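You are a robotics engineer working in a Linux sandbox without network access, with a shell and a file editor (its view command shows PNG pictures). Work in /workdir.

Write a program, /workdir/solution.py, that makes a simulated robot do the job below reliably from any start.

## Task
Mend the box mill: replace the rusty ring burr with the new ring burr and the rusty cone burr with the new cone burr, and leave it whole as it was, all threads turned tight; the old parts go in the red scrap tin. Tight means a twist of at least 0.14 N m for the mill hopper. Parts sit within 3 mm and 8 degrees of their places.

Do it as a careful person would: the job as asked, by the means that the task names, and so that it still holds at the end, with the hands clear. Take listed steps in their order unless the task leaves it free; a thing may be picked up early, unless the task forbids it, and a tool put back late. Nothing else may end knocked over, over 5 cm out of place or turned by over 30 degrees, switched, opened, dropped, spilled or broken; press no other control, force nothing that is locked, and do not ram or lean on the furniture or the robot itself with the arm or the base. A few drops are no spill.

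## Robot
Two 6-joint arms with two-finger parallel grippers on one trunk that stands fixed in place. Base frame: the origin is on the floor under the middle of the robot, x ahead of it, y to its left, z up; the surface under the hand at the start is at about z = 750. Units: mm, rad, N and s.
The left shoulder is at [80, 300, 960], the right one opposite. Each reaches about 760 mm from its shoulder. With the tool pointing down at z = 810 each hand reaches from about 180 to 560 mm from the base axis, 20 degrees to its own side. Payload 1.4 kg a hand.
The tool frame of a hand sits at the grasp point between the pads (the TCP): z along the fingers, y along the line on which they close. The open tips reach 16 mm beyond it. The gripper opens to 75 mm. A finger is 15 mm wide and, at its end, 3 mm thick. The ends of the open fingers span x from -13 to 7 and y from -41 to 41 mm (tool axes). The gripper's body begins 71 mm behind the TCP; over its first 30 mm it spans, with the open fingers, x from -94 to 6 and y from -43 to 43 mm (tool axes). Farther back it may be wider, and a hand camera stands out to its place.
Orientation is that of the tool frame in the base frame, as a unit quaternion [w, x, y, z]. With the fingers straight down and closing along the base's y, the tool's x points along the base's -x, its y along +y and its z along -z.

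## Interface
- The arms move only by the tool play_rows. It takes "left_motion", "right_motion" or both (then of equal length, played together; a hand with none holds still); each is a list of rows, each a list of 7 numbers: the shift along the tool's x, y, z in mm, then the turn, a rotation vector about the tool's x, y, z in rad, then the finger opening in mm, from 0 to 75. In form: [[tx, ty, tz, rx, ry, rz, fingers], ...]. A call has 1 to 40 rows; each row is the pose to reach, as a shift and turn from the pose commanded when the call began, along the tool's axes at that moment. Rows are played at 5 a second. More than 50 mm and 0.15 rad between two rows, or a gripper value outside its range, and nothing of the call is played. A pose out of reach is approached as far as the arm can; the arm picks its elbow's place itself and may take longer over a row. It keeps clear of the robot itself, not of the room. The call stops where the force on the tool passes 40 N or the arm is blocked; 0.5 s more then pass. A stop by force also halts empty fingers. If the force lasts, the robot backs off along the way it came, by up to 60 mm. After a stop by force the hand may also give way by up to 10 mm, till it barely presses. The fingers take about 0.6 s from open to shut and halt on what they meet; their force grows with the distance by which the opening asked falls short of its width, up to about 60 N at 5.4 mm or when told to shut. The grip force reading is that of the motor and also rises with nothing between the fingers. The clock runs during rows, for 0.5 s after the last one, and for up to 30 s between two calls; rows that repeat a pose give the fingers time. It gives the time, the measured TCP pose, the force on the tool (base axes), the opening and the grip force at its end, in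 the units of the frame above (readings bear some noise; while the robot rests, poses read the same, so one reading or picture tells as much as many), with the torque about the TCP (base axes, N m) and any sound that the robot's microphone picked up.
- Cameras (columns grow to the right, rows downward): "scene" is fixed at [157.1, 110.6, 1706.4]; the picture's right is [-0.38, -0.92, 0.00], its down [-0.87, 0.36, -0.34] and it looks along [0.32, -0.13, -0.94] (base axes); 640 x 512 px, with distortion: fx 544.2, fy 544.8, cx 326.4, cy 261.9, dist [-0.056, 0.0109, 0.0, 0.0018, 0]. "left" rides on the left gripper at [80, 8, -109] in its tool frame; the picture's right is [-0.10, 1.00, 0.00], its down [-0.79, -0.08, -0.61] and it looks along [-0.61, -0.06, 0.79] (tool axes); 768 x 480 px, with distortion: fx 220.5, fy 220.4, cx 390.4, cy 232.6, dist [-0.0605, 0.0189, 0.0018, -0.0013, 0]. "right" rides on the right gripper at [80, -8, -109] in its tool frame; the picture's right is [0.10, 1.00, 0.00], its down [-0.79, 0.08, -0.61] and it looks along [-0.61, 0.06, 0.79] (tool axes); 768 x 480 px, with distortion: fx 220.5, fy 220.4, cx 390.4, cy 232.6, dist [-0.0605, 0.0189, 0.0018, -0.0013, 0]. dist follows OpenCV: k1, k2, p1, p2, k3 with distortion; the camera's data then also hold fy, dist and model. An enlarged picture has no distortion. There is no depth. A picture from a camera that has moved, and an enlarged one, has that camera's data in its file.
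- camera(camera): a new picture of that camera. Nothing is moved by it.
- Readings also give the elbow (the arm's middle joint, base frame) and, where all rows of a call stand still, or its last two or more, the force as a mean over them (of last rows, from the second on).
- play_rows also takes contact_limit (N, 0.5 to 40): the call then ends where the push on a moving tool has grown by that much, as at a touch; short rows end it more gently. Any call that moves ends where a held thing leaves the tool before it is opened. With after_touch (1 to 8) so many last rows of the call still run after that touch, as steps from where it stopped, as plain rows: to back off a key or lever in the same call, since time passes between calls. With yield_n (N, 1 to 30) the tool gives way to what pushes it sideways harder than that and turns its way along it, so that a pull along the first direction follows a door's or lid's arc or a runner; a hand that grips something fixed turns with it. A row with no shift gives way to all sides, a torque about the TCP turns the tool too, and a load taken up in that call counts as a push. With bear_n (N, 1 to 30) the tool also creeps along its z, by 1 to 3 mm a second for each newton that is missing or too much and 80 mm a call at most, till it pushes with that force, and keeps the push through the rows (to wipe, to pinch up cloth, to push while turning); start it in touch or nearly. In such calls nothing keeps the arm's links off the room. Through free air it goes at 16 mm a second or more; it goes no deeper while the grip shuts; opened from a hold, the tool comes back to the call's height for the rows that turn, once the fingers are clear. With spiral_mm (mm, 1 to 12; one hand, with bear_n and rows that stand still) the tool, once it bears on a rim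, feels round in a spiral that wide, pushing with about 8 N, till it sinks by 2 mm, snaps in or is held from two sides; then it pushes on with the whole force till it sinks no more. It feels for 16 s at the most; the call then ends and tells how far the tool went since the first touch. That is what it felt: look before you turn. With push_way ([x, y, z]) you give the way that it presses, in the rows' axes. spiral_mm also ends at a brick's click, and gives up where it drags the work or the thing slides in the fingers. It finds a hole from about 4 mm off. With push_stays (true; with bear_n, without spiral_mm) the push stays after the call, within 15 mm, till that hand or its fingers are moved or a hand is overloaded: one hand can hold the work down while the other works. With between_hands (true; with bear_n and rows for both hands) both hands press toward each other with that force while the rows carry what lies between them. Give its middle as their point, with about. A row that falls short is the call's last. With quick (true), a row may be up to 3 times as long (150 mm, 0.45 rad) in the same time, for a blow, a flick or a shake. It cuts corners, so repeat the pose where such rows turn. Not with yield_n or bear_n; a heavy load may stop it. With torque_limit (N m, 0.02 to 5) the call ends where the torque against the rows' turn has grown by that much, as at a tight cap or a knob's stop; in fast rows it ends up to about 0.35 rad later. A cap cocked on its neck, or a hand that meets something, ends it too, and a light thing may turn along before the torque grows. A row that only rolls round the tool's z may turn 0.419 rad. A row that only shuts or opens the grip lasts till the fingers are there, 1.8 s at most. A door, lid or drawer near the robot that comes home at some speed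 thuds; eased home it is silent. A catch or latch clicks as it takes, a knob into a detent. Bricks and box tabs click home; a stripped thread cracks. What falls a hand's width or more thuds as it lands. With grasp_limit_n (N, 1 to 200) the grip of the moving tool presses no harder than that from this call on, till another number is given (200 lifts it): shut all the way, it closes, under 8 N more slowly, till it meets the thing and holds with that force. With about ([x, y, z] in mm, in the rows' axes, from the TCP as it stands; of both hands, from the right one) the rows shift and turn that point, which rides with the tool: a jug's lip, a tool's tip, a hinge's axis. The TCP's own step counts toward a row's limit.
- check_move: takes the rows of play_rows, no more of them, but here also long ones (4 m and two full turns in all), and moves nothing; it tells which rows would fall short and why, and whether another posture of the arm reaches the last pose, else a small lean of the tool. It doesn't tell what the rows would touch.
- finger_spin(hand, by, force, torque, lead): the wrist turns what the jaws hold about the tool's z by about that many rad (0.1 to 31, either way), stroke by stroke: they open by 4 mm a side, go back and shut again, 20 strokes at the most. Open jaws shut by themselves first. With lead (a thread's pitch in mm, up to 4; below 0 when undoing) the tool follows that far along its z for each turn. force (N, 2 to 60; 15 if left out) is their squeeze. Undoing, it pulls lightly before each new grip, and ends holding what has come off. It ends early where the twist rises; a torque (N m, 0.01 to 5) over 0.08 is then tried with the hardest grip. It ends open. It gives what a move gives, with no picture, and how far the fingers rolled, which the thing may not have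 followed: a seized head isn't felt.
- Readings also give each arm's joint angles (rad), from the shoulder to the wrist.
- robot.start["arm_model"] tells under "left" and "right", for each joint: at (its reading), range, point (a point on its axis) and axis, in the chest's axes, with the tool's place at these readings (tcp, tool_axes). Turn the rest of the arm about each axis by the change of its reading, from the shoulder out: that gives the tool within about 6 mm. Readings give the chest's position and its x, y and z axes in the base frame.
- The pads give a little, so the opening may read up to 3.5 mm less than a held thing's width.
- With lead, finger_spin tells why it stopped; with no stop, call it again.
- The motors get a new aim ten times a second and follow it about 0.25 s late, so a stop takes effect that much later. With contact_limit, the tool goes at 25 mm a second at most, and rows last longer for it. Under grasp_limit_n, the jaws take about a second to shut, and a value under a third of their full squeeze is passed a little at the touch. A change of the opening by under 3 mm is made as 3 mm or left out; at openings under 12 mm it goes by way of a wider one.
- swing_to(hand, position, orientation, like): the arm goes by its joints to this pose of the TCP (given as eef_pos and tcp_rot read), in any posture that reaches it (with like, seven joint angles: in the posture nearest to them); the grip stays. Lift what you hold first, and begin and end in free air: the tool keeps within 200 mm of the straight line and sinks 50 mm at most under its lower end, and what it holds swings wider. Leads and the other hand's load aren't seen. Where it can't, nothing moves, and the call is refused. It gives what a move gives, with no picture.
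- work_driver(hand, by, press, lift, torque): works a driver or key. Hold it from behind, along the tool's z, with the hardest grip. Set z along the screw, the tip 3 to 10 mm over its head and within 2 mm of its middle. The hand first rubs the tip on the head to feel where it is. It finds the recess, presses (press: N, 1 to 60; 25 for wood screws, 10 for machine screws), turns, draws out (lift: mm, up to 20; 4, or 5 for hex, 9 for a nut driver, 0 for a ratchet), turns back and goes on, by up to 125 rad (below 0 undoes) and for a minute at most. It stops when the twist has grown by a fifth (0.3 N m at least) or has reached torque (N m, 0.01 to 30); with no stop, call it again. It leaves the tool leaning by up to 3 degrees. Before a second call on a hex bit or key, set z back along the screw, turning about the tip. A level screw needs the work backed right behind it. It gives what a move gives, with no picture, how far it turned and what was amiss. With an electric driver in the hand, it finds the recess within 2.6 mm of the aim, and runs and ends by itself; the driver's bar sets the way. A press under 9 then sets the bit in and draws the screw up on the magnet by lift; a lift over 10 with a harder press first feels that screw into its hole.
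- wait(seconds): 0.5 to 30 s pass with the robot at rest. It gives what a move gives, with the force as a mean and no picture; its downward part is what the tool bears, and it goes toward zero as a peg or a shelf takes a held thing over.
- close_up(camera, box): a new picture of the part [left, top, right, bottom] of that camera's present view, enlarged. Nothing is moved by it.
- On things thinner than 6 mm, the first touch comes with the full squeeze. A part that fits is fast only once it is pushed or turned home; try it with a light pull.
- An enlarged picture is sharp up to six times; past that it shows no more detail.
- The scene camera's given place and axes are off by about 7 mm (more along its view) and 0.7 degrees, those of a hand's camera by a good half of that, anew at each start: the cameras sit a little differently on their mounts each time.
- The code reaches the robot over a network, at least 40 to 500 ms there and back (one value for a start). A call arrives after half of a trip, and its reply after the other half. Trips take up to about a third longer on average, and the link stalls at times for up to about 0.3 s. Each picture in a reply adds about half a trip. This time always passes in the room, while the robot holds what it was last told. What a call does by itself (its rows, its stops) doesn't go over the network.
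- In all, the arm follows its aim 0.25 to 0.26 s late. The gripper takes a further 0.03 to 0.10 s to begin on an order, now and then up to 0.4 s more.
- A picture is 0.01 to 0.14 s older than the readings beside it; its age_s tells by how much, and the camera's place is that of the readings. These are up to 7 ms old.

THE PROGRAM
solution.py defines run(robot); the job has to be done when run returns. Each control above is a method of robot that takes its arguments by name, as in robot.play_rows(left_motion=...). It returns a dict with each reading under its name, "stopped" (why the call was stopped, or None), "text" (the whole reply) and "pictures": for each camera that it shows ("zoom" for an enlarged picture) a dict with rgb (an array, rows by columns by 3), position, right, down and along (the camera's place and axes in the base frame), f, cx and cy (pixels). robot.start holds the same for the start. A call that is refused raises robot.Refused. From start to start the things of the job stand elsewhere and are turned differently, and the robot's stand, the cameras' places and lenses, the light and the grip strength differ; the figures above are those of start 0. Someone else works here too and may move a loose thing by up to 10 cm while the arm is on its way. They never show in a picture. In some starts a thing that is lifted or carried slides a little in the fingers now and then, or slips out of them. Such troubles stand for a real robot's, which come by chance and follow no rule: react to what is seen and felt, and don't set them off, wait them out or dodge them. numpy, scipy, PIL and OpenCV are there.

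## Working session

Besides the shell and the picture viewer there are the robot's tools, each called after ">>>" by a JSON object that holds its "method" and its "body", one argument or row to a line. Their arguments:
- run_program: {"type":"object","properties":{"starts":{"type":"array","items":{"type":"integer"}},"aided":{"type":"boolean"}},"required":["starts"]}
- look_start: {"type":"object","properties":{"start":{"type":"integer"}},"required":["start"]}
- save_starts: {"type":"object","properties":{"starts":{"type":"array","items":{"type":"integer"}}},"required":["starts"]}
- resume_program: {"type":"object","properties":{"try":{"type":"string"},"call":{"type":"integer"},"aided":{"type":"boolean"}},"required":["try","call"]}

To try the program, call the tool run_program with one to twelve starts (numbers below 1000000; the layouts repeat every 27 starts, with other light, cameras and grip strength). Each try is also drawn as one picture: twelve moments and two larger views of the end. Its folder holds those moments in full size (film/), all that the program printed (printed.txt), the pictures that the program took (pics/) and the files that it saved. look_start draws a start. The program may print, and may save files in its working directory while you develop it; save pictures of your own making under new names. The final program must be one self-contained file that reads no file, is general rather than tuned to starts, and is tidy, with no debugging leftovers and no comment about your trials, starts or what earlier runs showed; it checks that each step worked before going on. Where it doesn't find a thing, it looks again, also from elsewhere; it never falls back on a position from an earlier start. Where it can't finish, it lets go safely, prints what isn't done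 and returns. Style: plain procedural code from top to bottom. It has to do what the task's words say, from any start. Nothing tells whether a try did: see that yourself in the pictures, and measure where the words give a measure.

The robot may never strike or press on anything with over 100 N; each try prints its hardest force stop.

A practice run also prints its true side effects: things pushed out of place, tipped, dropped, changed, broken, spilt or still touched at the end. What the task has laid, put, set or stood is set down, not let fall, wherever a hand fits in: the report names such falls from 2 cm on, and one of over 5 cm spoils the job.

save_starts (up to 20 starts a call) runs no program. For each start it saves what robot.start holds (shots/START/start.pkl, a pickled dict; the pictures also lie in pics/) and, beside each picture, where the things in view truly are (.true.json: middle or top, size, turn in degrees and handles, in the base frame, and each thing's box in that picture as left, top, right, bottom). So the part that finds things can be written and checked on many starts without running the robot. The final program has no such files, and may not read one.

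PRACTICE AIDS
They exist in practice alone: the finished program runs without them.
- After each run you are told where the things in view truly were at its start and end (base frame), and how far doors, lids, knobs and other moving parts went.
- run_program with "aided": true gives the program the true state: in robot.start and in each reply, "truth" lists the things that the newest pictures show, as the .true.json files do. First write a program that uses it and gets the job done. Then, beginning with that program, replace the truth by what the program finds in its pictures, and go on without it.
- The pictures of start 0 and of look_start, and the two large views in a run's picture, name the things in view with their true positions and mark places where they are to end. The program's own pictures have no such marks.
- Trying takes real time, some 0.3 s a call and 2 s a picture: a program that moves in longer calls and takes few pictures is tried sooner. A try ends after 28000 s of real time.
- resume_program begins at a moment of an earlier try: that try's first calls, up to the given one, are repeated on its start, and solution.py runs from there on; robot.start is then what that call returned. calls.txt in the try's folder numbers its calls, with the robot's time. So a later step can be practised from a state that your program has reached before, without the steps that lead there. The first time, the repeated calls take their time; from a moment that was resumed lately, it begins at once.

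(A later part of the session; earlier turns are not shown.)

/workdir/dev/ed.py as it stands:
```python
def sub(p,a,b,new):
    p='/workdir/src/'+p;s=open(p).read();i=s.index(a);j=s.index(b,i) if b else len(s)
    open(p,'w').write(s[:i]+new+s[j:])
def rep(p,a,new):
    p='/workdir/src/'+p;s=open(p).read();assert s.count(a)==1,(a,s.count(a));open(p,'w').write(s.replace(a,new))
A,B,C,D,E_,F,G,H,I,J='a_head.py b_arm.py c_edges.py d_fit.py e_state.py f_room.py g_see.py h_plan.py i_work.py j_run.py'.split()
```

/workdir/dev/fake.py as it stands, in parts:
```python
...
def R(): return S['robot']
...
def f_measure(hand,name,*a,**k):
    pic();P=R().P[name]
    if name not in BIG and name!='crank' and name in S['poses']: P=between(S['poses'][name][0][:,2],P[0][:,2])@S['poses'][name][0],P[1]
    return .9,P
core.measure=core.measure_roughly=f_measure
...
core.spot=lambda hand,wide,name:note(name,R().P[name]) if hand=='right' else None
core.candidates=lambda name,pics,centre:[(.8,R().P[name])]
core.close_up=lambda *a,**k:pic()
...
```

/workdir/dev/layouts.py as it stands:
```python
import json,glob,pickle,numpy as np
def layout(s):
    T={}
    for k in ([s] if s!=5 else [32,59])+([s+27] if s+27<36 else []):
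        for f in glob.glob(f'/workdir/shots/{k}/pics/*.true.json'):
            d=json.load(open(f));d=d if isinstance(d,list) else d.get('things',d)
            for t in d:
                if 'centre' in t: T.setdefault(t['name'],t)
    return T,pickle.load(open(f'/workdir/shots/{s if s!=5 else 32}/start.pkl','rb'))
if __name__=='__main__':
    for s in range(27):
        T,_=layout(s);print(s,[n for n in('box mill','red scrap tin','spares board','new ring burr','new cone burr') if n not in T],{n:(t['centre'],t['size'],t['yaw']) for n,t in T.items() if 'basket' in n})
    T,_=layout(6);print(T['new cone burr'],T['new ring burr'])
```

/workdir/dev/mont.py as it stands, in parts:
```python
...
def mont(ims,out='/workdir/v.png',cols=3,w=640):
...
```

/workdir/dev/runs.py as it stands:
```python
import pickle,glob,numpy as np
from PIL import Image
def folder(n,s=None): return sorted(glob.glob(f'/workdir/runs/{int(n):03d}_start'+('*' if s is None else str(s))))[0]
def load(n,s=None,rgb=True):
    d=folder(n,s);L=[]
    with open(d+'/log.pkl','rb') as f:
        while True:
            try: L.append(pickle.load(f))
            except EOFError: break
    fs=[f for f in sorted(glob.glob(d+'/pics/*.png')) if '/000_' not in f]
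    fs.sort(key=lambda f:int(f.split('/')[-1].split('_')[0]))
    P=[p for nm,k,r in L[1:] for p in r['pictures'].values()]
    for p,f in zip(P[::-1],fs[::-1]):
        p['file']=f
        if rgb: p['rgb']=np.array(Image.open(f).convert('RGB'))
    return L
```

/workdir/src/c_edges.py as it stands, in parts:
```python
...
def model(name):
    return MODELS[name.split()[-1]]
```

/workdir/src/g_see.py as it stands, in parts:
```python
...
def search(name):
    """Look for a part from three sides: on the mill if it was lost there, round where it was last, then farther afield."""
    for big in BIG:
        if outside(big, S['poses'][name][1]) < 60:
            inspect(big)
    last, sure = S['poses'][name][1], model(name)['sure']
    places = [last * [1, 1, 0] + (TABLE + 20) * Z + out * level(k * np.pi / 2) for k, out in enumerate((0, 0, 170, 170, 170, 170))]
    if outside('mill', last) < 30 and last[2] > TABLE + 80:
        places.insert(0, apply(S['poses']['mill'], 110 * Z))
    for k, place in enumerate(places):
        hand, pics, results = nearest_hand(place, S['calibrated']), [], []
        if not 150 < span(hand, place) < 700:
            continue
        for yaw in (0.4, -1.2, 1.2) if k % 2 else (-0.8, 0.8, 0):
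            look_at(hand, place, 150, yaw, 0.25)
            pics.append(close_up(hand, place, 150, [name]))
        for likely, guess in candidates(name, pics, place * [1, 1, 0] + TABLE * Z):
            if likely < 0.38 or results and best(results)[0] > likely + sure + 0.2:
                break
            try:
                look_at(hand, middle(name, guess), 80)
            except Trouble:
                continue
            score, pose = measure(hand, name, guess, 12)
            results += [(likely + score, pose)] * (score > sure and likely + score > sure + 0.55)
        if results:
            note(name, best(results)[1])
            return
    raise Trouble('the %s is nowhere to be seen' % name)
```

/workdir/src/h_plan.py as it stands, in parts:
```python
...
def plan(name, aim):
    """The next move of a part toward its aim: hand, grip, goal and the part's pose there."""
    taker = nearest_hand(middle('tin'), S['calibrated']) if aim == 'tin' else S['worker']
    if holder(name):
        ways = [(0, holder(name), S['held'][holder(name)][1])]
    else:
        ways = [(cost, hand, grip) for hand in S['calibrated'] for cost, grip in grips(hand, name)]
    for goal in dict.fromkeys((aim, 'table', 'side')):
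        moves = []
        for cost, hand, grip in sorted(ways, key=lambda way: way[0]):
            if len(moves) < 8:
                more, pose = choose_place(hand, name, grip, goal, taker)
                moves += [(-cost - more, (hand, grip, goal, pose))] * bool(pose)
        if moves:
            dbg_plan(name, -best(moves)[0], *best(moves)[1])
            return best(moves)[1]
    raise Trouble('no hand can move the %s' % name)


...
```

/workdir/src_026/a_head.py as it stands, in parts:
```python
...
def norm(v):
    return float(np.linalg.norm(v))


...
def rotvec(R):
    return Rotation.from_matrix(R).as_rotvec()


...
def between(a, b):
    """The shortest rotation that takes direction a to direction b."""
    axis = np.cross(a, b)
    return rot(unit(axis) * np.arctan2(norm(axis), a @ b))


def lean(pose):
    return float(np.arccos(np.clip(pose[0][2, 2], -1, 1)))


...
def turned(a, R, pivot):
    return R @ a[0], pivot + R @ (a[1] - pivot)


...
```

```bash
cd /workdir && python3 - <<'E'
import sys; sys.path.insert(0,'dev')
from ed import *
rep(G,"""            results += [(likely + score, pose)] * (score > sure and likely + score > sure + 0.55)
""","""            if score > sure and likely + score > sure + 0.55:
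                results.append((likely + score, pose))
""")
rep(H,"""                moves += [(-cost - more, (hand, grip, goal, pose))] * bool(pose)
""","""                if pose:
                    moves.append((-cost - more, (hand, grip, goal, pose)))
""")
s=open('dev/fake.py').read()
s=s.replace("return .9,P","return np.float64(.9),P").replace("[(.8,R().P[name])]","[(np.float64(.8),R().P[name])]")
open('dev/fake.py','w').write(s)
E
grep -n '\] \* ' src/*.py | grep -v '\[1, 1' | cut -c1-170
cat > dev/build.py <<'E'
import ast,glob,re,sys,collections
out=[]
for f in sorted(glob.glob('/workdir/src/*.py')):
    src=open(f).read();L=src.rstrip('\n').split('\n');kill=set()
    def isdbg(n): return isinstance(n,ast.Expr) and isinstance(n.value,ast.Call) and getattr(n.value.func,'id','').startswith('dbg')
    for n in ast.walk(ast.parse(src)):
        if isdbg(n) or isinstance(n,ast.If) and all(map(isdbg,n.body)) and not n.orelse: kill|=set(range(n.lineno-1,n.end_lineno))
    out.append('\n'.join(l for i,l in enumerate(L) if i not in kill).strip('\n'))
s='\n\n\n'.join(out)+'\n'
assert 'dbg' not in s
t=ast.parse(s);open('/workdir/dev/built.py','w').write(s)
loads=collections.Counter(n.id for n in ast.walk(t) if isinstance(n,ast.Name) and isinstance(n.ctx,ast.Load))
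for n in t.body:
    names=[n.name] if isinstance(n,(ast.FunctionDef,ast.ClassDef)) else [x.id for x in ast.walk(n) if isinstance(x,ast.Name) and isinstance(x.ctx,ast.Store)] if isinstance(n,ast.Assign) else []
    for k in names:
        if not loads[k] and k not in('run','_'): print('unused',k)
    if isinstance(n,ast.FunctionDef):
        ld={x.id for x in ast.walk(n) if isinstance(x,ast.Name) and isinstance(x.ctx,ast.Load)}
        for k in {x.id for x in ast.walk(n) if isinstance(x,ast.Name) and isinstance(x.ctx,ast.Store)}|{a.arg for a in n.args.args}:
            if k not in ld and k!='_': print('unused local',n.name,k)
print(len(s.split('\n')),'lines; longest',max(map(len,s.split('\n'))),'; >130:',sum(len(l)>130 for l in s.split('\n')))
if 'go' in sys.argv: open('/workdir/solution.py','w').write(s)
E
python3 dev/build.py; time python3 dev/fake.py q 0 4 15; python3 dev/show.py 27 '*' | grep -v '\] over' | cut -c1-170 | head -120
```

```text
src/b_arm.py:11:    R = rot(-SIDE[hand] * q[0] * Z)
src/b_arm.py:21:    R = R @ rot(SIDE[hand] * (q[4] - np.pi / 2) * X) @ rot(SIDE[hand] * q[5] * Z) @ DOWN
src/c_edges.py:28:    across *= np.sign((across[:, :2] * (edge[:, :2] - [x, 0])).sum(1))[:, None]
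src/d_fit.py:27:    return np.c_[pic['cx'] + pic['f'] * x, pic['cy'] + pic['fy'] * y]
src/d_fit.py:65:    rays = uv[:, None] + normals[:, None] * steps[:, None]
src/d_fit.py:145:            votes[i] += sample(total, moved[None] + r)[0] * (abs(moved).max(1) <= r)
src/e_state.py:38:        pose = pose[0] @ rot((wrap(turn, model(name)['period'] * DEG) - turn) * Z), pose[1]
src/g_see.py:147:    for hand, station in [(S['busy'], tool(S['busy']))] * bool(S['poses']) + stations:
src/g_see.py:229:    floors = [model(big)['top'][2] for big in BIG if beyond[big] < 20] + [0] * bool(min(beyond.values()) > -15)
src/g_see.py:233:            ways += [(0, R) for R in attitudes(name, (38, 142), 30) if R[2, 2] * R[:2, 2] @ (point - S['poses'][big][1])[:2] > 0]
src/h_plan.py:10:    return Z + 0.6 * BODY[0, beyond.argmax(), :3] * (beyond.max() < 25)
src/h_plan.py:108:        feet, costs, rise = apply(mill, shape['home'] * Z), 0, ALOFT - shape['home']
src/i_work.py:135:    S['poses'][name] = chain(S['poses']['mill'], (R, model(name)['home'] * Z))
src/i_work.py:165:    return abs(foot - model(name)['home'] * Z).max() < 3 and lean((R, foot)) < 5 * DEG
src/j_run.py:30:    hub = chain(S['poses']['mill'], shifted(IDENTITY, MODELS['crank']['home'] * Z))
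src/j_run.py:40:        S['poses'][name] = chain(S['poses']['mill'], shifted(IDENTITY, model(name)['home'] * Z))
1656 lines; longest 132 ; >130: 4
##### 0 calls 296 pics 94 t 519 cpu 16 {'basket': 127} plans 20
##### 4 calls 286 pics 90 t 507 cpu 16 {'basket': 81} plans 20
##### 15 calls 312 pics 98 t 553 cpu 20 {} plans 22
##### 027_start55
[0] ===== find the things 0.0
[4] rough tin 0.76 moved [17.5 5.8 2. -0.2 3.1 -2.5]
[5] rough board 0.6 moved [-11.7 23.5 19. 4.1 4. 1.9]
[32] ===== find the crank 74.8
[35] ===== set the new ring burr ready 79.1
[44] candidates new ring [ 0.67 516.68 -90.73 777.34 1.04] [ 0.52 515.92 -91.6 779.57 172.43] [ 0.49 521.04 -85.97 770.4 3.91]
##### 027_start57
[0] ===== find the things 0.0
[3] rough mill 0.54 moved [-16.3 6.4 7.3 0.7 4.6 -0.9]
[4] rough mill 0.43 moved [-7.9 7.6 7.7 1.2 2.4 2.1]
[13] rough mill 0.38 moved [ 11.7 -5.3 -17.2 1.8 -0. 0.1]
[22] rough mill 0.48 moved [ -8. -27.4 -4. -1. 0.2 1.5]
Trouble: the views of the mill do not agree
[24] rough mill 0.6 moved [-2.1 -3.2 4.3 -2.2 1.4 0.5]
[45] ===== find the crank 94.0
[49] ===== set the new ring burr ready 102.3
[58] candidates new ring [ 0.69 509.88 -197.45 776.37 1.23] [ 0.5 515.85 -193.55 768.49 4.11] [ 0.47 508.94 -198.32 778.71 171.81]
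##### 027_start61
[0] ===== find the things 0.0
[22] rough board 0.44 moved [-36.8 5.1 3. -2. -1.2 -1.4]
Trouble: the views of the board do not agree
[35] ===== find the crank 56.0
[39] ===== set the new ring burr ready 63.2
[48] candidates new ring [ 0.69 466.76 -192.29 776.41 1.26] [ 0.45 466.66 -193. 778.67 169.31] [ 0.34 465.69 -189.8 771.52 27.48]
##### 027_start63
[0] ===== find the things 0.0
[30] ===== find the crank 54.1
[34] ===== set the new ring burr ready 61.6
[43] candidates new ring [ 0.69 490.69 -144.68 775.26 1.11] [ 0.49 489.27 -145.68 778.29 171.78] [ 0.47 497.45 -143.06 768.58 169.55]
##### 027_start64
[0] ===== find the things 0.0
[25] rough board 0.5 moved [-40.5 19.1 -27.9 -1.2 -1.6 -5.3]
Trouble: the views of the board do not agree
[38] ===== find the crank 73.0
[42] ===== set the new ring burr ready 81.5
[51] candidates new ring [ 0.6 481.89 -139.22 770.76 35.15] [ 0.44 666.42 -56.6 776.04 134.41] [ 0.4 481.53 -139.99 770.43 141.38]
[53] measure new ring 0.53 moved [-1.2 -0.7 0.6 1.1 0.5 0.7]
##### 027_start65
[0] ===== find the things 0.0
[18] rough board 0.51 moved [-10.9 -35. -28.5 -0.9 0.5 0.8]
Trouble: the views of the board do not agree
[32] ===== find the crank 64.8
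[35] ===== set the new ring burr ready 68.7
[44] candidates new ring [ 0.65 480.45 -180.43 772.6 39.15] [ 0.41 481.43 -180.95 773.21 146.33] [ 0.34 489.66 0.81 769.29 45.58]
##### 027_start66
[0] ===== find the things 0.0
[30] ===== find the crank 50.3
[34] ===== set the new ring burr ready 57.6
[43] candidates new ring [ 0.71 474.94 -224.13 777.43 0.89] [ 0.45 474.2 -224.53 780.07 171.88] [ 0.43 480.9 -221.66 771.85 30.08]
##### 027_start68
[0] ===== find the things 0.0
[8] rough board 0.69 moved [ 0.4 1.1 -0.5 0.8 -0.8 0.5]
[22] rough board 0.36 moved [-33.1 5. -37.2 -5. 4.7 1.8]
Trouble: the views of the board do not agree
[37] ===== find the crank 69.6
[41] ===== set the new ring burr ready 78.1
[50] candidates new ring [ 0.7 509.73 -292.28 779.1 1.12] [ 0.47 513.91 -294.04 775.68 169.24] [ 0.4 519.24 -293.5 768.79 5.16]
##### 027_start70
[0] ===== find the things 0.0
[4] rough tin 0.79 moved [-0.3 14.2 6.2 2.3 -2.7 6.7]
[22] rough board 0.37 moved [-21.1 8.2 3.2 -1.9 -2. -0.5]
Trouble: the views of the board do not agree
[35] rough tin 0.63 moved [ 33.2 -39.9 -0.2 -0.3 -0.5 -1.7]
Trouble: the tin is not where it was
[40] ===== find the crank 68.8
[44] ===== set the new ring burr ready 76.3
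[53] candidates new ring [ 0.71 434.8 -224.02 776.2 0.93] [ 0.43 433.77 -224.56 779.16 172.74] [ 0.42 440.39 -227.04 771.56 30.61]
##### 027_start71
[0] ===== find the things 0.0
[3] rough mill 0.61 moved [ 1.3 3.5 -1.4 1.7 -0.2 0.8]
[8] rough mill 0.38 moved [25.6 27.8 -4.4 1.6 -5.6 -3.9]
[9] rough board 0.58 moved [-12.2 -4. 13.1 -0.6 2.6 -0.6]
[12] rough mill 0.61 moved [-10.1 4.6 18. 0.8 0.5 -0.1]
[13] rough mill 0.37 moved [38.7 26.7 6.9 0.7 -3.1 4.6]
[33] rough board 0.25 moved [41.5 27.8 10.3 0.2 -0.9 -1.3]
Trouble: the views of the board do not agree
[47] ===== find the crank 97.5
[50] ===== set the new ring burr ready 100.8
[59] candidates new ring [ 0.49 512.26 -117.51 770.61 42.88] [ 0.4 513.51 -116.42 769.67 136.86] [ 0.33 501.57 -245.86 768.3 96.35]
##### 027_start73
[0] ===== find the things 0.0
[30] ===== find the crank 61.7
[34] ===== set the new ring burr ready 69.3
[43] candidates new ring [ 0.47 538.76 -191.88 772.47 38.1 ] [ 0.44 539.56 -191.71 772.18 142.33] [ 0.35 467.2 -171.42 767.18 43.5 ]
##### 027_start74
[0] ===== find the things 0.0
[22] rough board 0.51 moved [-40.9 -10.7 3.2 -2.6 -2.5 -1.4]
Trouble: the views of the board do not agree
[39] ===== find the crank 85.4
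[42] ===== set the new ring burr ready 89.7
[51] candidates new ring [ 0.67 449.62 -104.43 774.55 0.96] [ 0.48 449.09 -105.57 777.65 172.18] [ 0.47 454.49 -98.95 765.26 5.11]
real	0m52.665s
user	0m52.628s
sys	0m0.120s
```

```bash
cd /workdir && cat dev/refit.py dev/mont.py; for s in 61 64 65 68 70 71 74; do ls runs/027_start$s/fits/*rough*.jpg | xargs -n1 basename | tr '\n' ' '; echo; done; python3 - <<'E'
import sys; sys.path.insert(0,'/workdir/dev')
from mont import mont
import glob
mont([glob.glob(f'/workdir/runs/027_start{s}/fits/{k:03d}_rough*.jpg')[0] for s,k in((61,22),(64,25),(65,18),(68,22),(70,22),(71,33),(74,22),(70,35),(57,22))])
E
```

```text
import sys,glob,pickle,os
sys.path.insert(0,'/workdir/dev')
import core;from core import *
from runs import load
from PIL import Image
_L={}
def case(n,s,k):
    f=glob.glob(f'/workdir/runs/{n:03d}_start{s}/fits/{k:03d}_*.pkl')[0]
    pic,guess,found,score,st,tr=pickle.load(open(f,'rb'))
    if (n,s) not in _L: _L[n,s]=load(n,s,rgb=False)
    L=_L[n,s]
    p=next(p for i in range(min(k,len(L)-1),0,-1) for p in L[i][2]['pictures'].values() if abs(p['f']-pic['f'])<1e-6 and abs(p['cx']-pic['cx'])<1e-6)
    pic['rgb']=np.array(Image.open(p['file']).convert('RGB'));pic['img']=contrast(pic['rgb'])
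    S.clear();S.update(st);S['robot']=None
    return pic,guess,found,score,tr
import sys,glob,numpy as np
from PIL import Image
def mont(ims,out='/workdir/v.png',cols=3,w=640):
    L=[]
    for im in ims:
        if isinstance(im,str): im=Image.open(im).convert('RGB')
        else: im=Image.fromarray(np.ascontiguousarray(im))
        L.append(im.resize((w,int(round(im.height*w/im.width))),Image.LANCZOS))
    h=max(i.height for i in L);rows=(len(L)+cols-1)//cols
    M=Image.new('RGB',(w*min(cols,len(L)),h*rows))
    for i,im in enumerate(L): M.paste(im,(w*(i%cols),h*(i//cols)))
    M.save(out)
if __name__=='__main__':
    run=sorted(glob.glob(f'/workdir/runs/{int(sys.argv[1]):03d}_*'))[0]
    fs=[f for f in sorted(glob.glob(run+'/pics/*.png')) if '/000_' not in f]
    idx=eval(sys.argv[2]) if len(sys.argv)>2 else range(len(fs))
    print(len(fs))
    mont([fs[i] for i in idx],cols=int(sys.argv[3]) if len(sys.argv)>3 else 3,w=int(sys.argv[4]) if len(sys.argv)>4 else 640)
003_rough_mill.jpg 004_rough_tin.jpg 008_rough_board.jpg 012_rough_mill.jpg 014_rough_mill.jpg 016_rough_mill.jpg 018_rough_mill.jpg 022_rough_board.jpg 025_rough_board.jpg 027_rough_board.jpg 029_rough_board.jpg 031_rough_board.jpg 033_rough_board.jpg 035_rough_tin.jpg 042_rough_board.jpg 
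003_rough_mill.jpg 004_rough_tin.jpg 008_rough_board.jpg 011_rough_board.jpg 015_rough_mill.jpg 017_rough_mill.jpg 019_rough_mill.jpg 021_rough_mill.jpg 025_rough_board.jpg 028_rough_board.jpg 030_rough_board.jpg 032_rough_board.jpg 034_rough_board.jpg 036_rough_board.jpg 038_rough_tin.jpg 045_rough_board.jpg 
003_rough_mill.jpg 004_rough_tin.jpg 005_rough_board.jpg 008_rough_mill.jpg 010_rough_mill.jpg 012_rough_mill.jpg 014_rough_mill.jpg 018_rough_board.jpg 021_rough_board.jpg 023_rough_board.jpg 025_rough_board.jpg 027_rough_board.jpg 029_rough_board.jpg 032_rough_tin.jpg 038_rough_board.jpg 
003_rough_mill.jpg 004_rough_tin.jpg 008_rough_board.jpg 012_rough_mill.jpg 014_rough_mill.jpg 016_rough_mill.jpg 018_rough_mill.jpg 022_rough_board.jpg 027_rough_board.jpg 029_rough_board.jpg 031_rough_board.jpg 033_rough_board.jpg 035_rough_board.jpg 037_rough_tin.jpg 044_rough_board.jpg 
003_rough_mill.jpg 004_rough_tin.jpg 008_rough_board.jpg 012_rough_mill.jpg 014_rough_mill.jpg 016_rough_mill.jpg 018_rough_mill.jpg 022_rough_board.jpg 025_rough_board.jpg 027_rough_board.jpg 029_rough_board.jpg 031_rough_board.jpg 033_rough_board.jpg 035_rough_tin.jpg 038_rough_tin.jpg 040_rough_tin.jpg 047_rough_board.jpg 
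003_rough_mill.jpg 004_rough_tin.jpg 008_rough_mill.jpg 009_rough_board.jpg 012_rough_mill.jpg 013_rough_mill.jpg 014_rough_board.jpg 020_rough_mill.jpg 023_rough_mill.jpg 025_rough_mill.jpg 027_rough_mill.jpg 029_rough_mill.jpg 033_rough_board.jpg 036_rough_board.jpg 038_rough_board.jpg 040_rough_board.jpg 042_rough_board.jpg 044_rough_board.jpg 047_rough_tin.jpg 053_rough_board.jpg 
003_rough_mill.jpg 004_rough_tin.jpg 008_rough_board.jpg 012_rough_mill.jpg 014_rough_mill.jpg 016_rough_mill.jpg 018_rough_mill.jpg 022_rough_board.jpg 028_rough_board.jpg 030_rough_board.jpg 032_rough_board.jpg 034_rough_board.jpg 036_rough_board.jpg 039_rough_tin.jpg 045_rough_board.jpg 
```

View /workdir/v.png

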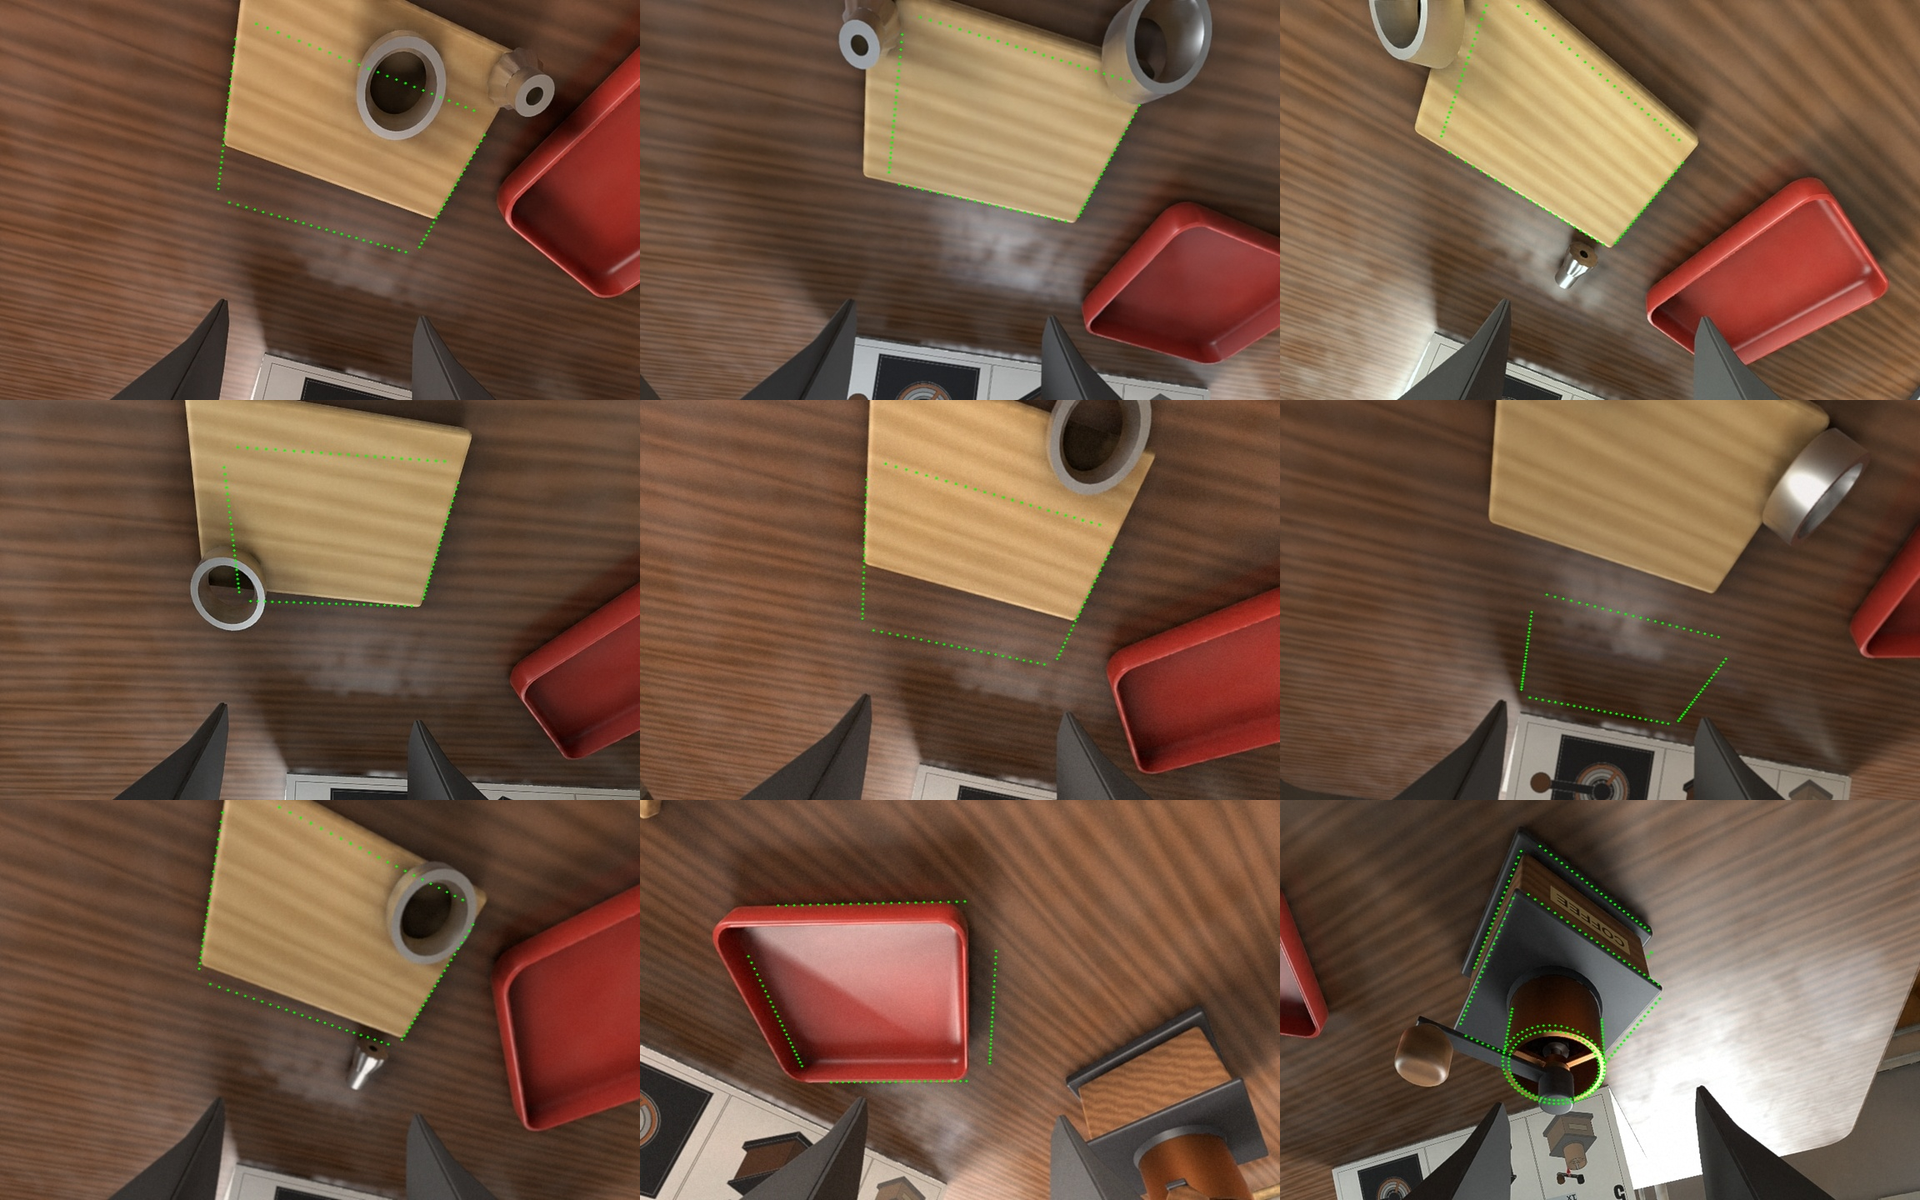

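```bash
cd /workdir && for s in 61 70 71; do echo "## $s"; grep -E 'rough|offsets|spot|travel' runs/027_start$s/out.txt | cut -c1-150 | head -48 | grep -vE 'spot (tin|mill)' | head -34; python3 - <<E
import sys; sys.path.insert(0,'/workdir/dev')
from layouts import layout
T,_=layout($s%27)
print({k:T[k]['centre'] for k in('box mill','spares board','red scrap tin') if k in T})
E
done
```

```text
## 61
[0] travel left [ 350.  300. 1000.] rise 0 margin 30 rows 9
[3]   rough mill 0.81 moved [-0.2  0.6  1.9 -0.2 -0.4 -0.1] at [442.5 237.4 745.8]
[4]   rough tin 0.97 moved [-2.6  4.8  4.1  0.4  0.6 -0.5] at [475.8 -28.7 744.8]
[4] travel left [ 314.5   439.03 1000.  ] rise 0 margin 30 rows 7
[5] travel right [ 350. -300. 1000.] rise 0 margin 30 rows 9
[7]   spot board 0.9 0.5 [ 505.19 -190.01  756.79] 6.23
[7]   spot board 0.45 0.0 [ 431.41 -122.41  732.2 ] 1.72
[7]   spot board 0.56 0.58 [ 504.95 -211.34  727.19] 0.87
[7]   spot board 0.53 0.36 [ 482.08 -129.05  756.25] 3.31
[7]   spot board 0.58 0.63 [ 569.32 -208.3   707.45] 0.66
[7]   spot board 0.32 0.0 [ 614.78 -160.08  726.99] 2.41
[8]   rough board 0.77 moved [ 0.5  0.7 -0.   0.3 -0.2 -0.5] at [ 505.7 -189.3  756.7]
[8] travel right [ 314.5  -439.03 1000.  ] rise 0 margin 30 rows 7
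[9] travel left [420.11 247.01 967.38] rise 0 margin 30 rows 11
[12]   rough mill 0.81 moved [-6.7 -4.4  0.7  0.1  0.5 -0.1] at [441.1 238.6 750.7]
[12] offsets left [-0.03  0.1   0.02 -0.67 -0.01  0.02] miss 0.04 [446.03 237.91 750.04]
[12] travel left [422.67 291.45 958.16] rise 0 margin 30 rows 12
[14]   rough mill 0.84 moved [-5.   3.2 -1.1  0.3  1.4 -0.4] at [441.  241.1 748.9]
[14] offsets left [-0.03 -0.    0.12 -0.67 -0.81 -3.65] miss 0.39 [445.26 237.35 750.06]
[14] travel left [372.63 249.16 950.71] rise 0 margin 30 rows 12
[16]   rough mill 0.79 moved [-0.8 -0.5 -0.3  0.2  0.1 -0. ] at [444.5 236.9 749.7]
[16] offsets left [-0.    0.03  0.05 -0.7  -0.76 -3.29] miss 0.84 [445.49 236.88 750.08]
[16] travel left [412.96 216.79 965.05] rise 0 margin 30 rows 12
[18]   rough mill 0.8 moved [ 0.6 -0.7  0.7  0.3 -0.1 -0.2] at [446.1 236.2 750.7]
[18] offsets left [-0.   -0.09  0.18 -0.71 -0.86 -3.33] miss 1.28 [444.85 236.2  750.11]
[18] travel left [ 314.5   439.03 1000.  ] rise 0 margin 30 rows 11
[19] travel right [ 534.06 -202.41  905.38] rise 0 margin 30 rows 15
[22]   rough board 0.44 moved [-36.8   5.1   3.   -2.   -1.2  -1.4] at [ 524.7 -191.7  753. ]
[24]   spot board 0.94 0.67 [ 496.14 -189.95  751.44] 1.75
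[24]   spot board 0.67 0.63 [ 463.32 -212.47  768.35] 0.82
[24]   spot board 0.65 0.0 [ 404.48 -124.8   730.71] 0.48
[24]   spot board 0.38 0.4 [ 481.47 -110.87  733.32] 0.54
[24]   spot board 0.58 0.73 [ 525.82 -221.91  696.47] 1.66
[24]   spot board 0.4 0.0 [ 605.41 -152.98  779.76] 0.61
{'box mill': [443.0, 236.0, 826.0], 'spares board': [488.0, -200.0, 758.0], 'red scrap tin': [456.0, -26.0, 764.0]}
## 70
[0] travel left [ 350.  300. 1000.] rise 0 margin 30 rows 9
[3]   rough mill 0.81 moved [ 0.3  0.   1.  -0.6 -0.5 -0.2] at [463.  186.6 751.5]
[4]   rough tin 0.79 moved [-0.3 14.2  6.2  2.3 -2.7  6.7] at [582.6 -82.5 725.2]
[4] travel left [ 314.5   439.03 1000.  ] rise 0 margin 30 rows 7
[5] travel right [ 350. -300. 1000.] rise 0 margin 30 rows 9
[7]   spot board 0.86 0.94 [ 503.87 -238.99  769.1 ] 5.28
[7]   spot board 0.59 0.73 [ 474.87 -263.71  768.64] 1.3
[7]   spot board 0.55 0.33 [ 494.7  -204.18  752.05] 1.86
[7]   spot board 0.45 0.08 [ 539.64 -117.91  720.49] 0.82
[7]   spot board 0.41 0.81 [ 530.56 -211.85  768.06] 1.12
[7]   spot board 0.46 0.0 [ 636.57 -173.05  734.7 ] 1.0
[8]   rough board 0.7 moved [ 0.5  0.9 -0.4  0.1 -0.3 -0.4] at [ 504.4 -238.1  768.7]
[8] travel right [ 314.5  -439.03 1000.  ] rise 0 margin 30 rows 7
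[9] travel left [427.13 193.24 967.38] rise 0 margin 30 rows 12
[12]   rough mill 0.82 moved [ 4.7 -8.   4.6 -0.8 -1.5 -0.1] at [458.7 177.5 754.6]
[12] offsets left [-0.02  0.34  0.28  1.    0.32 -0.08] miss 0.02 [447.77 183.02 750.01]
[12] travel left [431.75 239.2  958.16] rise 0 margin 30 rows 12
[14]   rough mill 0.85 moved [ 2.8  1.1  0.1 -0.2 -0.4 -0.1] at [450.6 184.1 750.1]
[14] offsets left [ 0.01 -0.01  0.73  0.98  0.51  0.66] miss 1.16 [446.89 184.46 750.06]
[14] travel left [376.38 205.52 950.71] rise 0 margin 30 rows 12
[16]   rough mill 0.81 moved [-0.9  0.4 -0.2  0.  -0.1  0.5] at [445.9 184.8 749.8]
[16] offsets left [0.   0.14 0.5  1.08 0.47 0.7 ] miss 1.54 [447.1  184.37 750.15]
[16] travel left [412.28 168.6  965.05] rise 0 margin 30 rows 12
[18]   rough mill 0.75 moved [-0.1 -1.9 -0.3  0.2  0.1 -0.1] at [447.  182.5 749.7]
[18] offsets left [-0.   -0.04  0.68  1.05  0.45  0.8 ] miss 1.8 [446.5  183.99 750.22]
[18] travel left [ 314.5   439.03 1000.  ] rise 0 margin 30 rows 12
[19] travel right [ 529.55 -252.14  905.38] rise 0 margin 30 rows 13
[22]   rough board 0.37 moved [-21.1   8.2   3.2  -1.9  -2.   -0.5] at [ 536.2 -241.1  753.2]
[24]   spot board 0.91 0.99 [ 502.26 -238.66  751.74] 2.86
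[24]   spot board 0.47 0.11 [ 477.26 -147.24  765.16] 1.18
[24]   spot board 0.62 0.52 [ 471.65 -218.3   767.61] 2.0
[24]   spot board 0.69 0.79 [ 482.46 -265.19  735.04] 1.19
[24]   spot board 0.6 0.0 [ 465.07 -354.89  748.55] 1.86
[24]   spot board 0.47 0.0 [ 487.96 -355.37  749.53] 0.97
{'box mill': [454.0, 183.0, 826.0], 'spares board': [488.0, -250.0, 758.0], 'red scrap tin': [550.0, -51.0, 764.0]}
## 71
[0] travel left [ 350.  300. 1000.] rise 0 margin 30 rows 9
[3]   rough mill 0.61 moved [ 1.3  3.5 -1.4  1.7 -0.2  0.8] at [504.5 218.6 763.1]
[4]   rough tin 0.98 moved [ 1.1 -0.1 -1.2 -0.7 -0.2 -0.3] at [506.8   7.3 770.5]
[4]   spot board 0.61 0.27 [647.94 495.87 765.43] 3.57
[4]   spot board 0.45 0.0 [571.82 441.59 795.49] 1.63
[4]   spot board 0.48 0.02 [417.46 607.61 711.91] 0.31
[4]   spot board 0.41 0.18 [613.62 546.58 779.2 ] 1.24
[4]   spot board 0.44 0.01 [477.11 607.5  711.86] 2.94
[4]   spot board 0.5 0.2 [378.24 469.73 778.91] 3.01
[4] travel left [ 314.5   439.03 1000.  ] rise 0 margin 30 rows 7
[5] travel right [ 350. -300. 1000.] rise 0 margin 30 rows 9
[8]   rough mill 0.38 moved [25.6 27.8 -4.4  1.6 -5.6 -3.9] at [ 751.6 -149.9  740.1]
[8]   spot board 0.76 0.96 [ 556.21 -205.67  736.92] 5.48
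[8]   spot board 0.4 0.0 [568.26 -72.   720.33] 1.16
[8]   spot board 0.44 0.0 [592.91 -75.87 743.88] 1.91
[8]   spot board 0.43 0.74 [ 489.43 -235.97  771.44] 0.39
[8]   spot board 0.41 0.0 [605.36 -71.74 751.63] 0.54
[8]   spot board 0.37 0.33 [ 535.76 -120.01  742.  ] 0.64
[9]   rough board 0.58 moved [-12.2  -4.   13.1  -0.6   2.6  -0.6] at [ 544.  -209.7  750. ]
[9] travel right [ 281.8  -486.82 1000.  ] rise 0 margin 30 rows 10
[12]   rough mill 0.61 moved [-10.1   4.6  18.    0.8   0.5  -0.1] at [ 567.7 -583.7  804.8]
[13]   rough mill 0.37 moved [38.7 26.7  6.9  0.7 -3.1  4.6] at [ 618.2 -747.1  712.3]
[13]   spot board 0.87 0.98 [ 552.18 -201.86  719.53] 7.22
[13]   spot board 0.71 0.18 [ 159.85 -452.4   746.72] 0.77
{'box mill': [496.0, 222.0, 826.0], 'spares board': [538.0, -200.0, 758.0], 'red scrap tin': [499.0, 17.0, 764.0]}
```

```bash
cd /workdir && cat > /tmp/e1.py <<'E'
import sys,glob,pickle,re; sys.path.insert(0,'/workdir/dev')
from core import *
from layouts import layout
TN={'mill':'box mill','tin':'red scrap tin','board':'spares board'}
res={k:[] for k in TN}
for d in sorted(glob.glob('/workdir/runs/02[4567]_start*')):
    s=int(d.split('start')[1]);T,_=layout(s%27)
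    done=set()
    for f in sorted(glob.glob(d+'/fits/0[01]*_rough_*.pkl')):
        name=f.split('_')[-1][:-4]
        pic,guess,found,score,st,tr=pickle.load(open(f,'rb'))
        if name in st['poses'] or name in done or score<model(name)['sure']+.05 or TN[name] not in T: continue
        done.add(name);eye=pic['pose'][1];t=np.array(T[TN[name]]['centre'][:2])
        R,foot=turned(found,between(found[0][:,2],Z),eye);ray=lambda foot:eye+(foot-eye)*(eye[2]-TABLE)/(eye[2]-foot[2])
        half=turned(found,rot(.5*rotvec(between(found[0][:,2],Z))),eye)[1]
        res[name].append([norm(p[:2]-t) for p in(found[1],ray(found[1]),ray(foot),ray(half),foot)]+[lean(found)/DEG])
for k,v in res.items():
    v=np.array(v);print(k,len(v),'raw, ray, lean+ray, half, lean | lean');print(' mean',v.mean(0),'\n p90',np.percentile(v,90,axis=0),'\n max',v.max(0))
E
python3 /tmp/e1.py
```

```text
mill 22 raw, ray, lean+ray, half, lean | lean
 mean [26.09 26.94 17.6  19.22 21.05  2.29] 
 p90 [23.05 35.44 17.79 15.3  15.96  3.58] 
 max [329.45 265.04 243.37 254.37 321.15   5.49]
tin 22 raw, ray, lean+ray, half, lean | lean
 mean [21.76 24.11 21.2  18.93 15.72  2.84] 
 p90 [44.11 39.35 52.42 30.99 22.53  5.4 ] 
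 max [51.68 55.1  67.48 33.75 68.79  5.69]
board 24 raw, ray, lean+ray, half, lean | lean
 mean [65.51 66.47 73.03 66.71 70.25  3.32] 
 p90 [63.99 46.62 79.33 52.35 70.96  5.11] 
 max [946.57 961.66 955.57 958.59 944.64   8.18]
```

```bash
cd /workdir && cat >> /tmp/e1.py <<'E'
for k,v in res.items():
    v=np.array(v);ok=v[:,0]<150;print(k,'outliers',v[~ok],'\n mean',v[ok].mean(0),'\n max',v[ok].max(0))
E
sed -i 's/res\[name\].append(\(.*\))$/res[name].append(\1); norm(found[1][:2]-t)>150 and print(f,score,found[1],t)/' /tmp/e1.py; python3 /tmp/e1.py | grep -A2 -E 'runs|outliers'
```

```text
/workdir/runs/026_start35/fits/004_rough_board.pkl 0.658944557079786 [645.21 505.22 764.22] [ 310. -380.]
/workdir/runs/027_start57/fits/012_rough_mill.pkl 0.7444537241193586 [ 432.85 -134.29  804.19] [549. 174.]
mill 22 raw, ray, lean+ray, half, lean | lean
 mean [26.09 26.94 17.6  19.22 21.05  2.29] 
--
mill outliers [[329.45 265.04 243.37 254.37 321.15   2.33]] 
 mean [11.65 15.6   6.85  8.02  6.76  2.29] 
 max [26.53 40.75 29.97 32.27 29.15  5.49]
tin outliers [] 
 mean [21.76 24.11 21.2  18.93 15.72  2.84] 
 max [51.68 55.1  67.48 33.75 68.79  5.69]
board outliers [[946.57 961.66 955.57 958.59 944.64   0.47]] 
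 mean [27.2  27.55 34.66 27.94 32.23  3.44] 
 max [93.76 52.59 84.65 59.19 80.98  8.18]
```

```bash
cd /workdir && grep -E 'rough|Trouble|=====|travel' runs/026_start35/out.txt | head -24 | cut -c1-140; python3 - <<'E'
import sys; sys.path.insert(0,'/workdir/dev')
from mont import mont
mont(['/workdir/runs/026_start35/fits/004_rough_board.jpg','/workdir/runs/027_start57/fits/012_rough_mill.jpg','/workdir/runs/027_start57/fits/003_rough_mill.jpg','/workdir/runs/027_start71/fits/012_rough_mill.jpg','/workdir/runs/027_start71/fits/003_rough_mill.jpg','/workdir/runs/027_start71/fits/009_rough_board.jpg'])
E
```

```text
[0] ===== find the things 0.0
[0] travel left [ 350.  300. 1000.] rise 0 margin 30 rows 9
[3]   rough mill 0.82 moved [ 0.8  0.2  0.2 -0.2 -0.2 -0.3] at [502.3 -52.3 765.9]
[4]   rough board 0.66 moved [-15.3  -7.8  10.    1.7  -0.3   1.2] at [645.2 505.2 764.2]
[4] travel left [ 314.5   439.03 1000.  ] rise 0 margin 30 rows 7
[5] travel right [ 350. -300. 1000.] rise 0 margin 30 rows 9
[8]   rough tin 0.99 moved [ 4.9  1.8 -3.8 -0.6 -1.4 -0.1] at [ 562.  -263.6  765.9]
[8] travel right [471.65 -62.31 964.38] rise 0 margin 30 rows 11
[11]   rough mill 0.83 moved [-13.6   4.6   7.7   1.9  -3.7  -4.4] at [493.2 -37.4 757.7]
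[11] travel right [414.   -25.58 958.16] rise 0 margin 30 rows 11
[13]   rough mill 0.84 moved [-1.2  1.   0.8  0.1 -0.2  0.1] at [465.4 -50.  750.8]
[13] travel right [401.98 -89.1  950.71] rise 0 margin 30 rows 12
[15]   rough mill 0.7 moved [-0.8 -2.7 -0.3  0.2  0.1 -0.1] at [463.8 -53.1 749.7]
[15] travel right [453.7  -87.29 965.05] rise 0 margin 30 rows 12
[17]   rough mill 0.78 moved [ 2.2 -0.4  0.6  0.4 -0.  -0.1] at [467.3 -51.2 750.6]
[17] travel right [ 314.5  -439.03 1000.  ] rise 0 margin 30 rows 20
[18] travel left [584.14 485.05 886.94] rise 0 margin 30 rows 14
[21]   rough board 0.6 moved [ 5.2 10.  22.9 -0.2 -1.1 -1.2] at [661.7 520.6 772.9]
Trouble: the views of the board do not agree
[23] travel left [ 350.  300. 1000.] rise 0 margin 30 rows 13
[26]   rough board 0.65 moved [14.7  4.6 -9.5  3.3 -0.9  1.9] at [678.2 522.  741.8]
[26] travel left [ 314.5   439.03 1000.  ] rise 0 margin 30 rows 7
[27] travel right [ 350. -300. 1000.] rise 0 margin 30 rows 7
[30]   rough board 0.98 moved [ 1.1 -0.2 -2.3  0.1 -0.   0. ] at [ 300.7 -383.   740.5]
```

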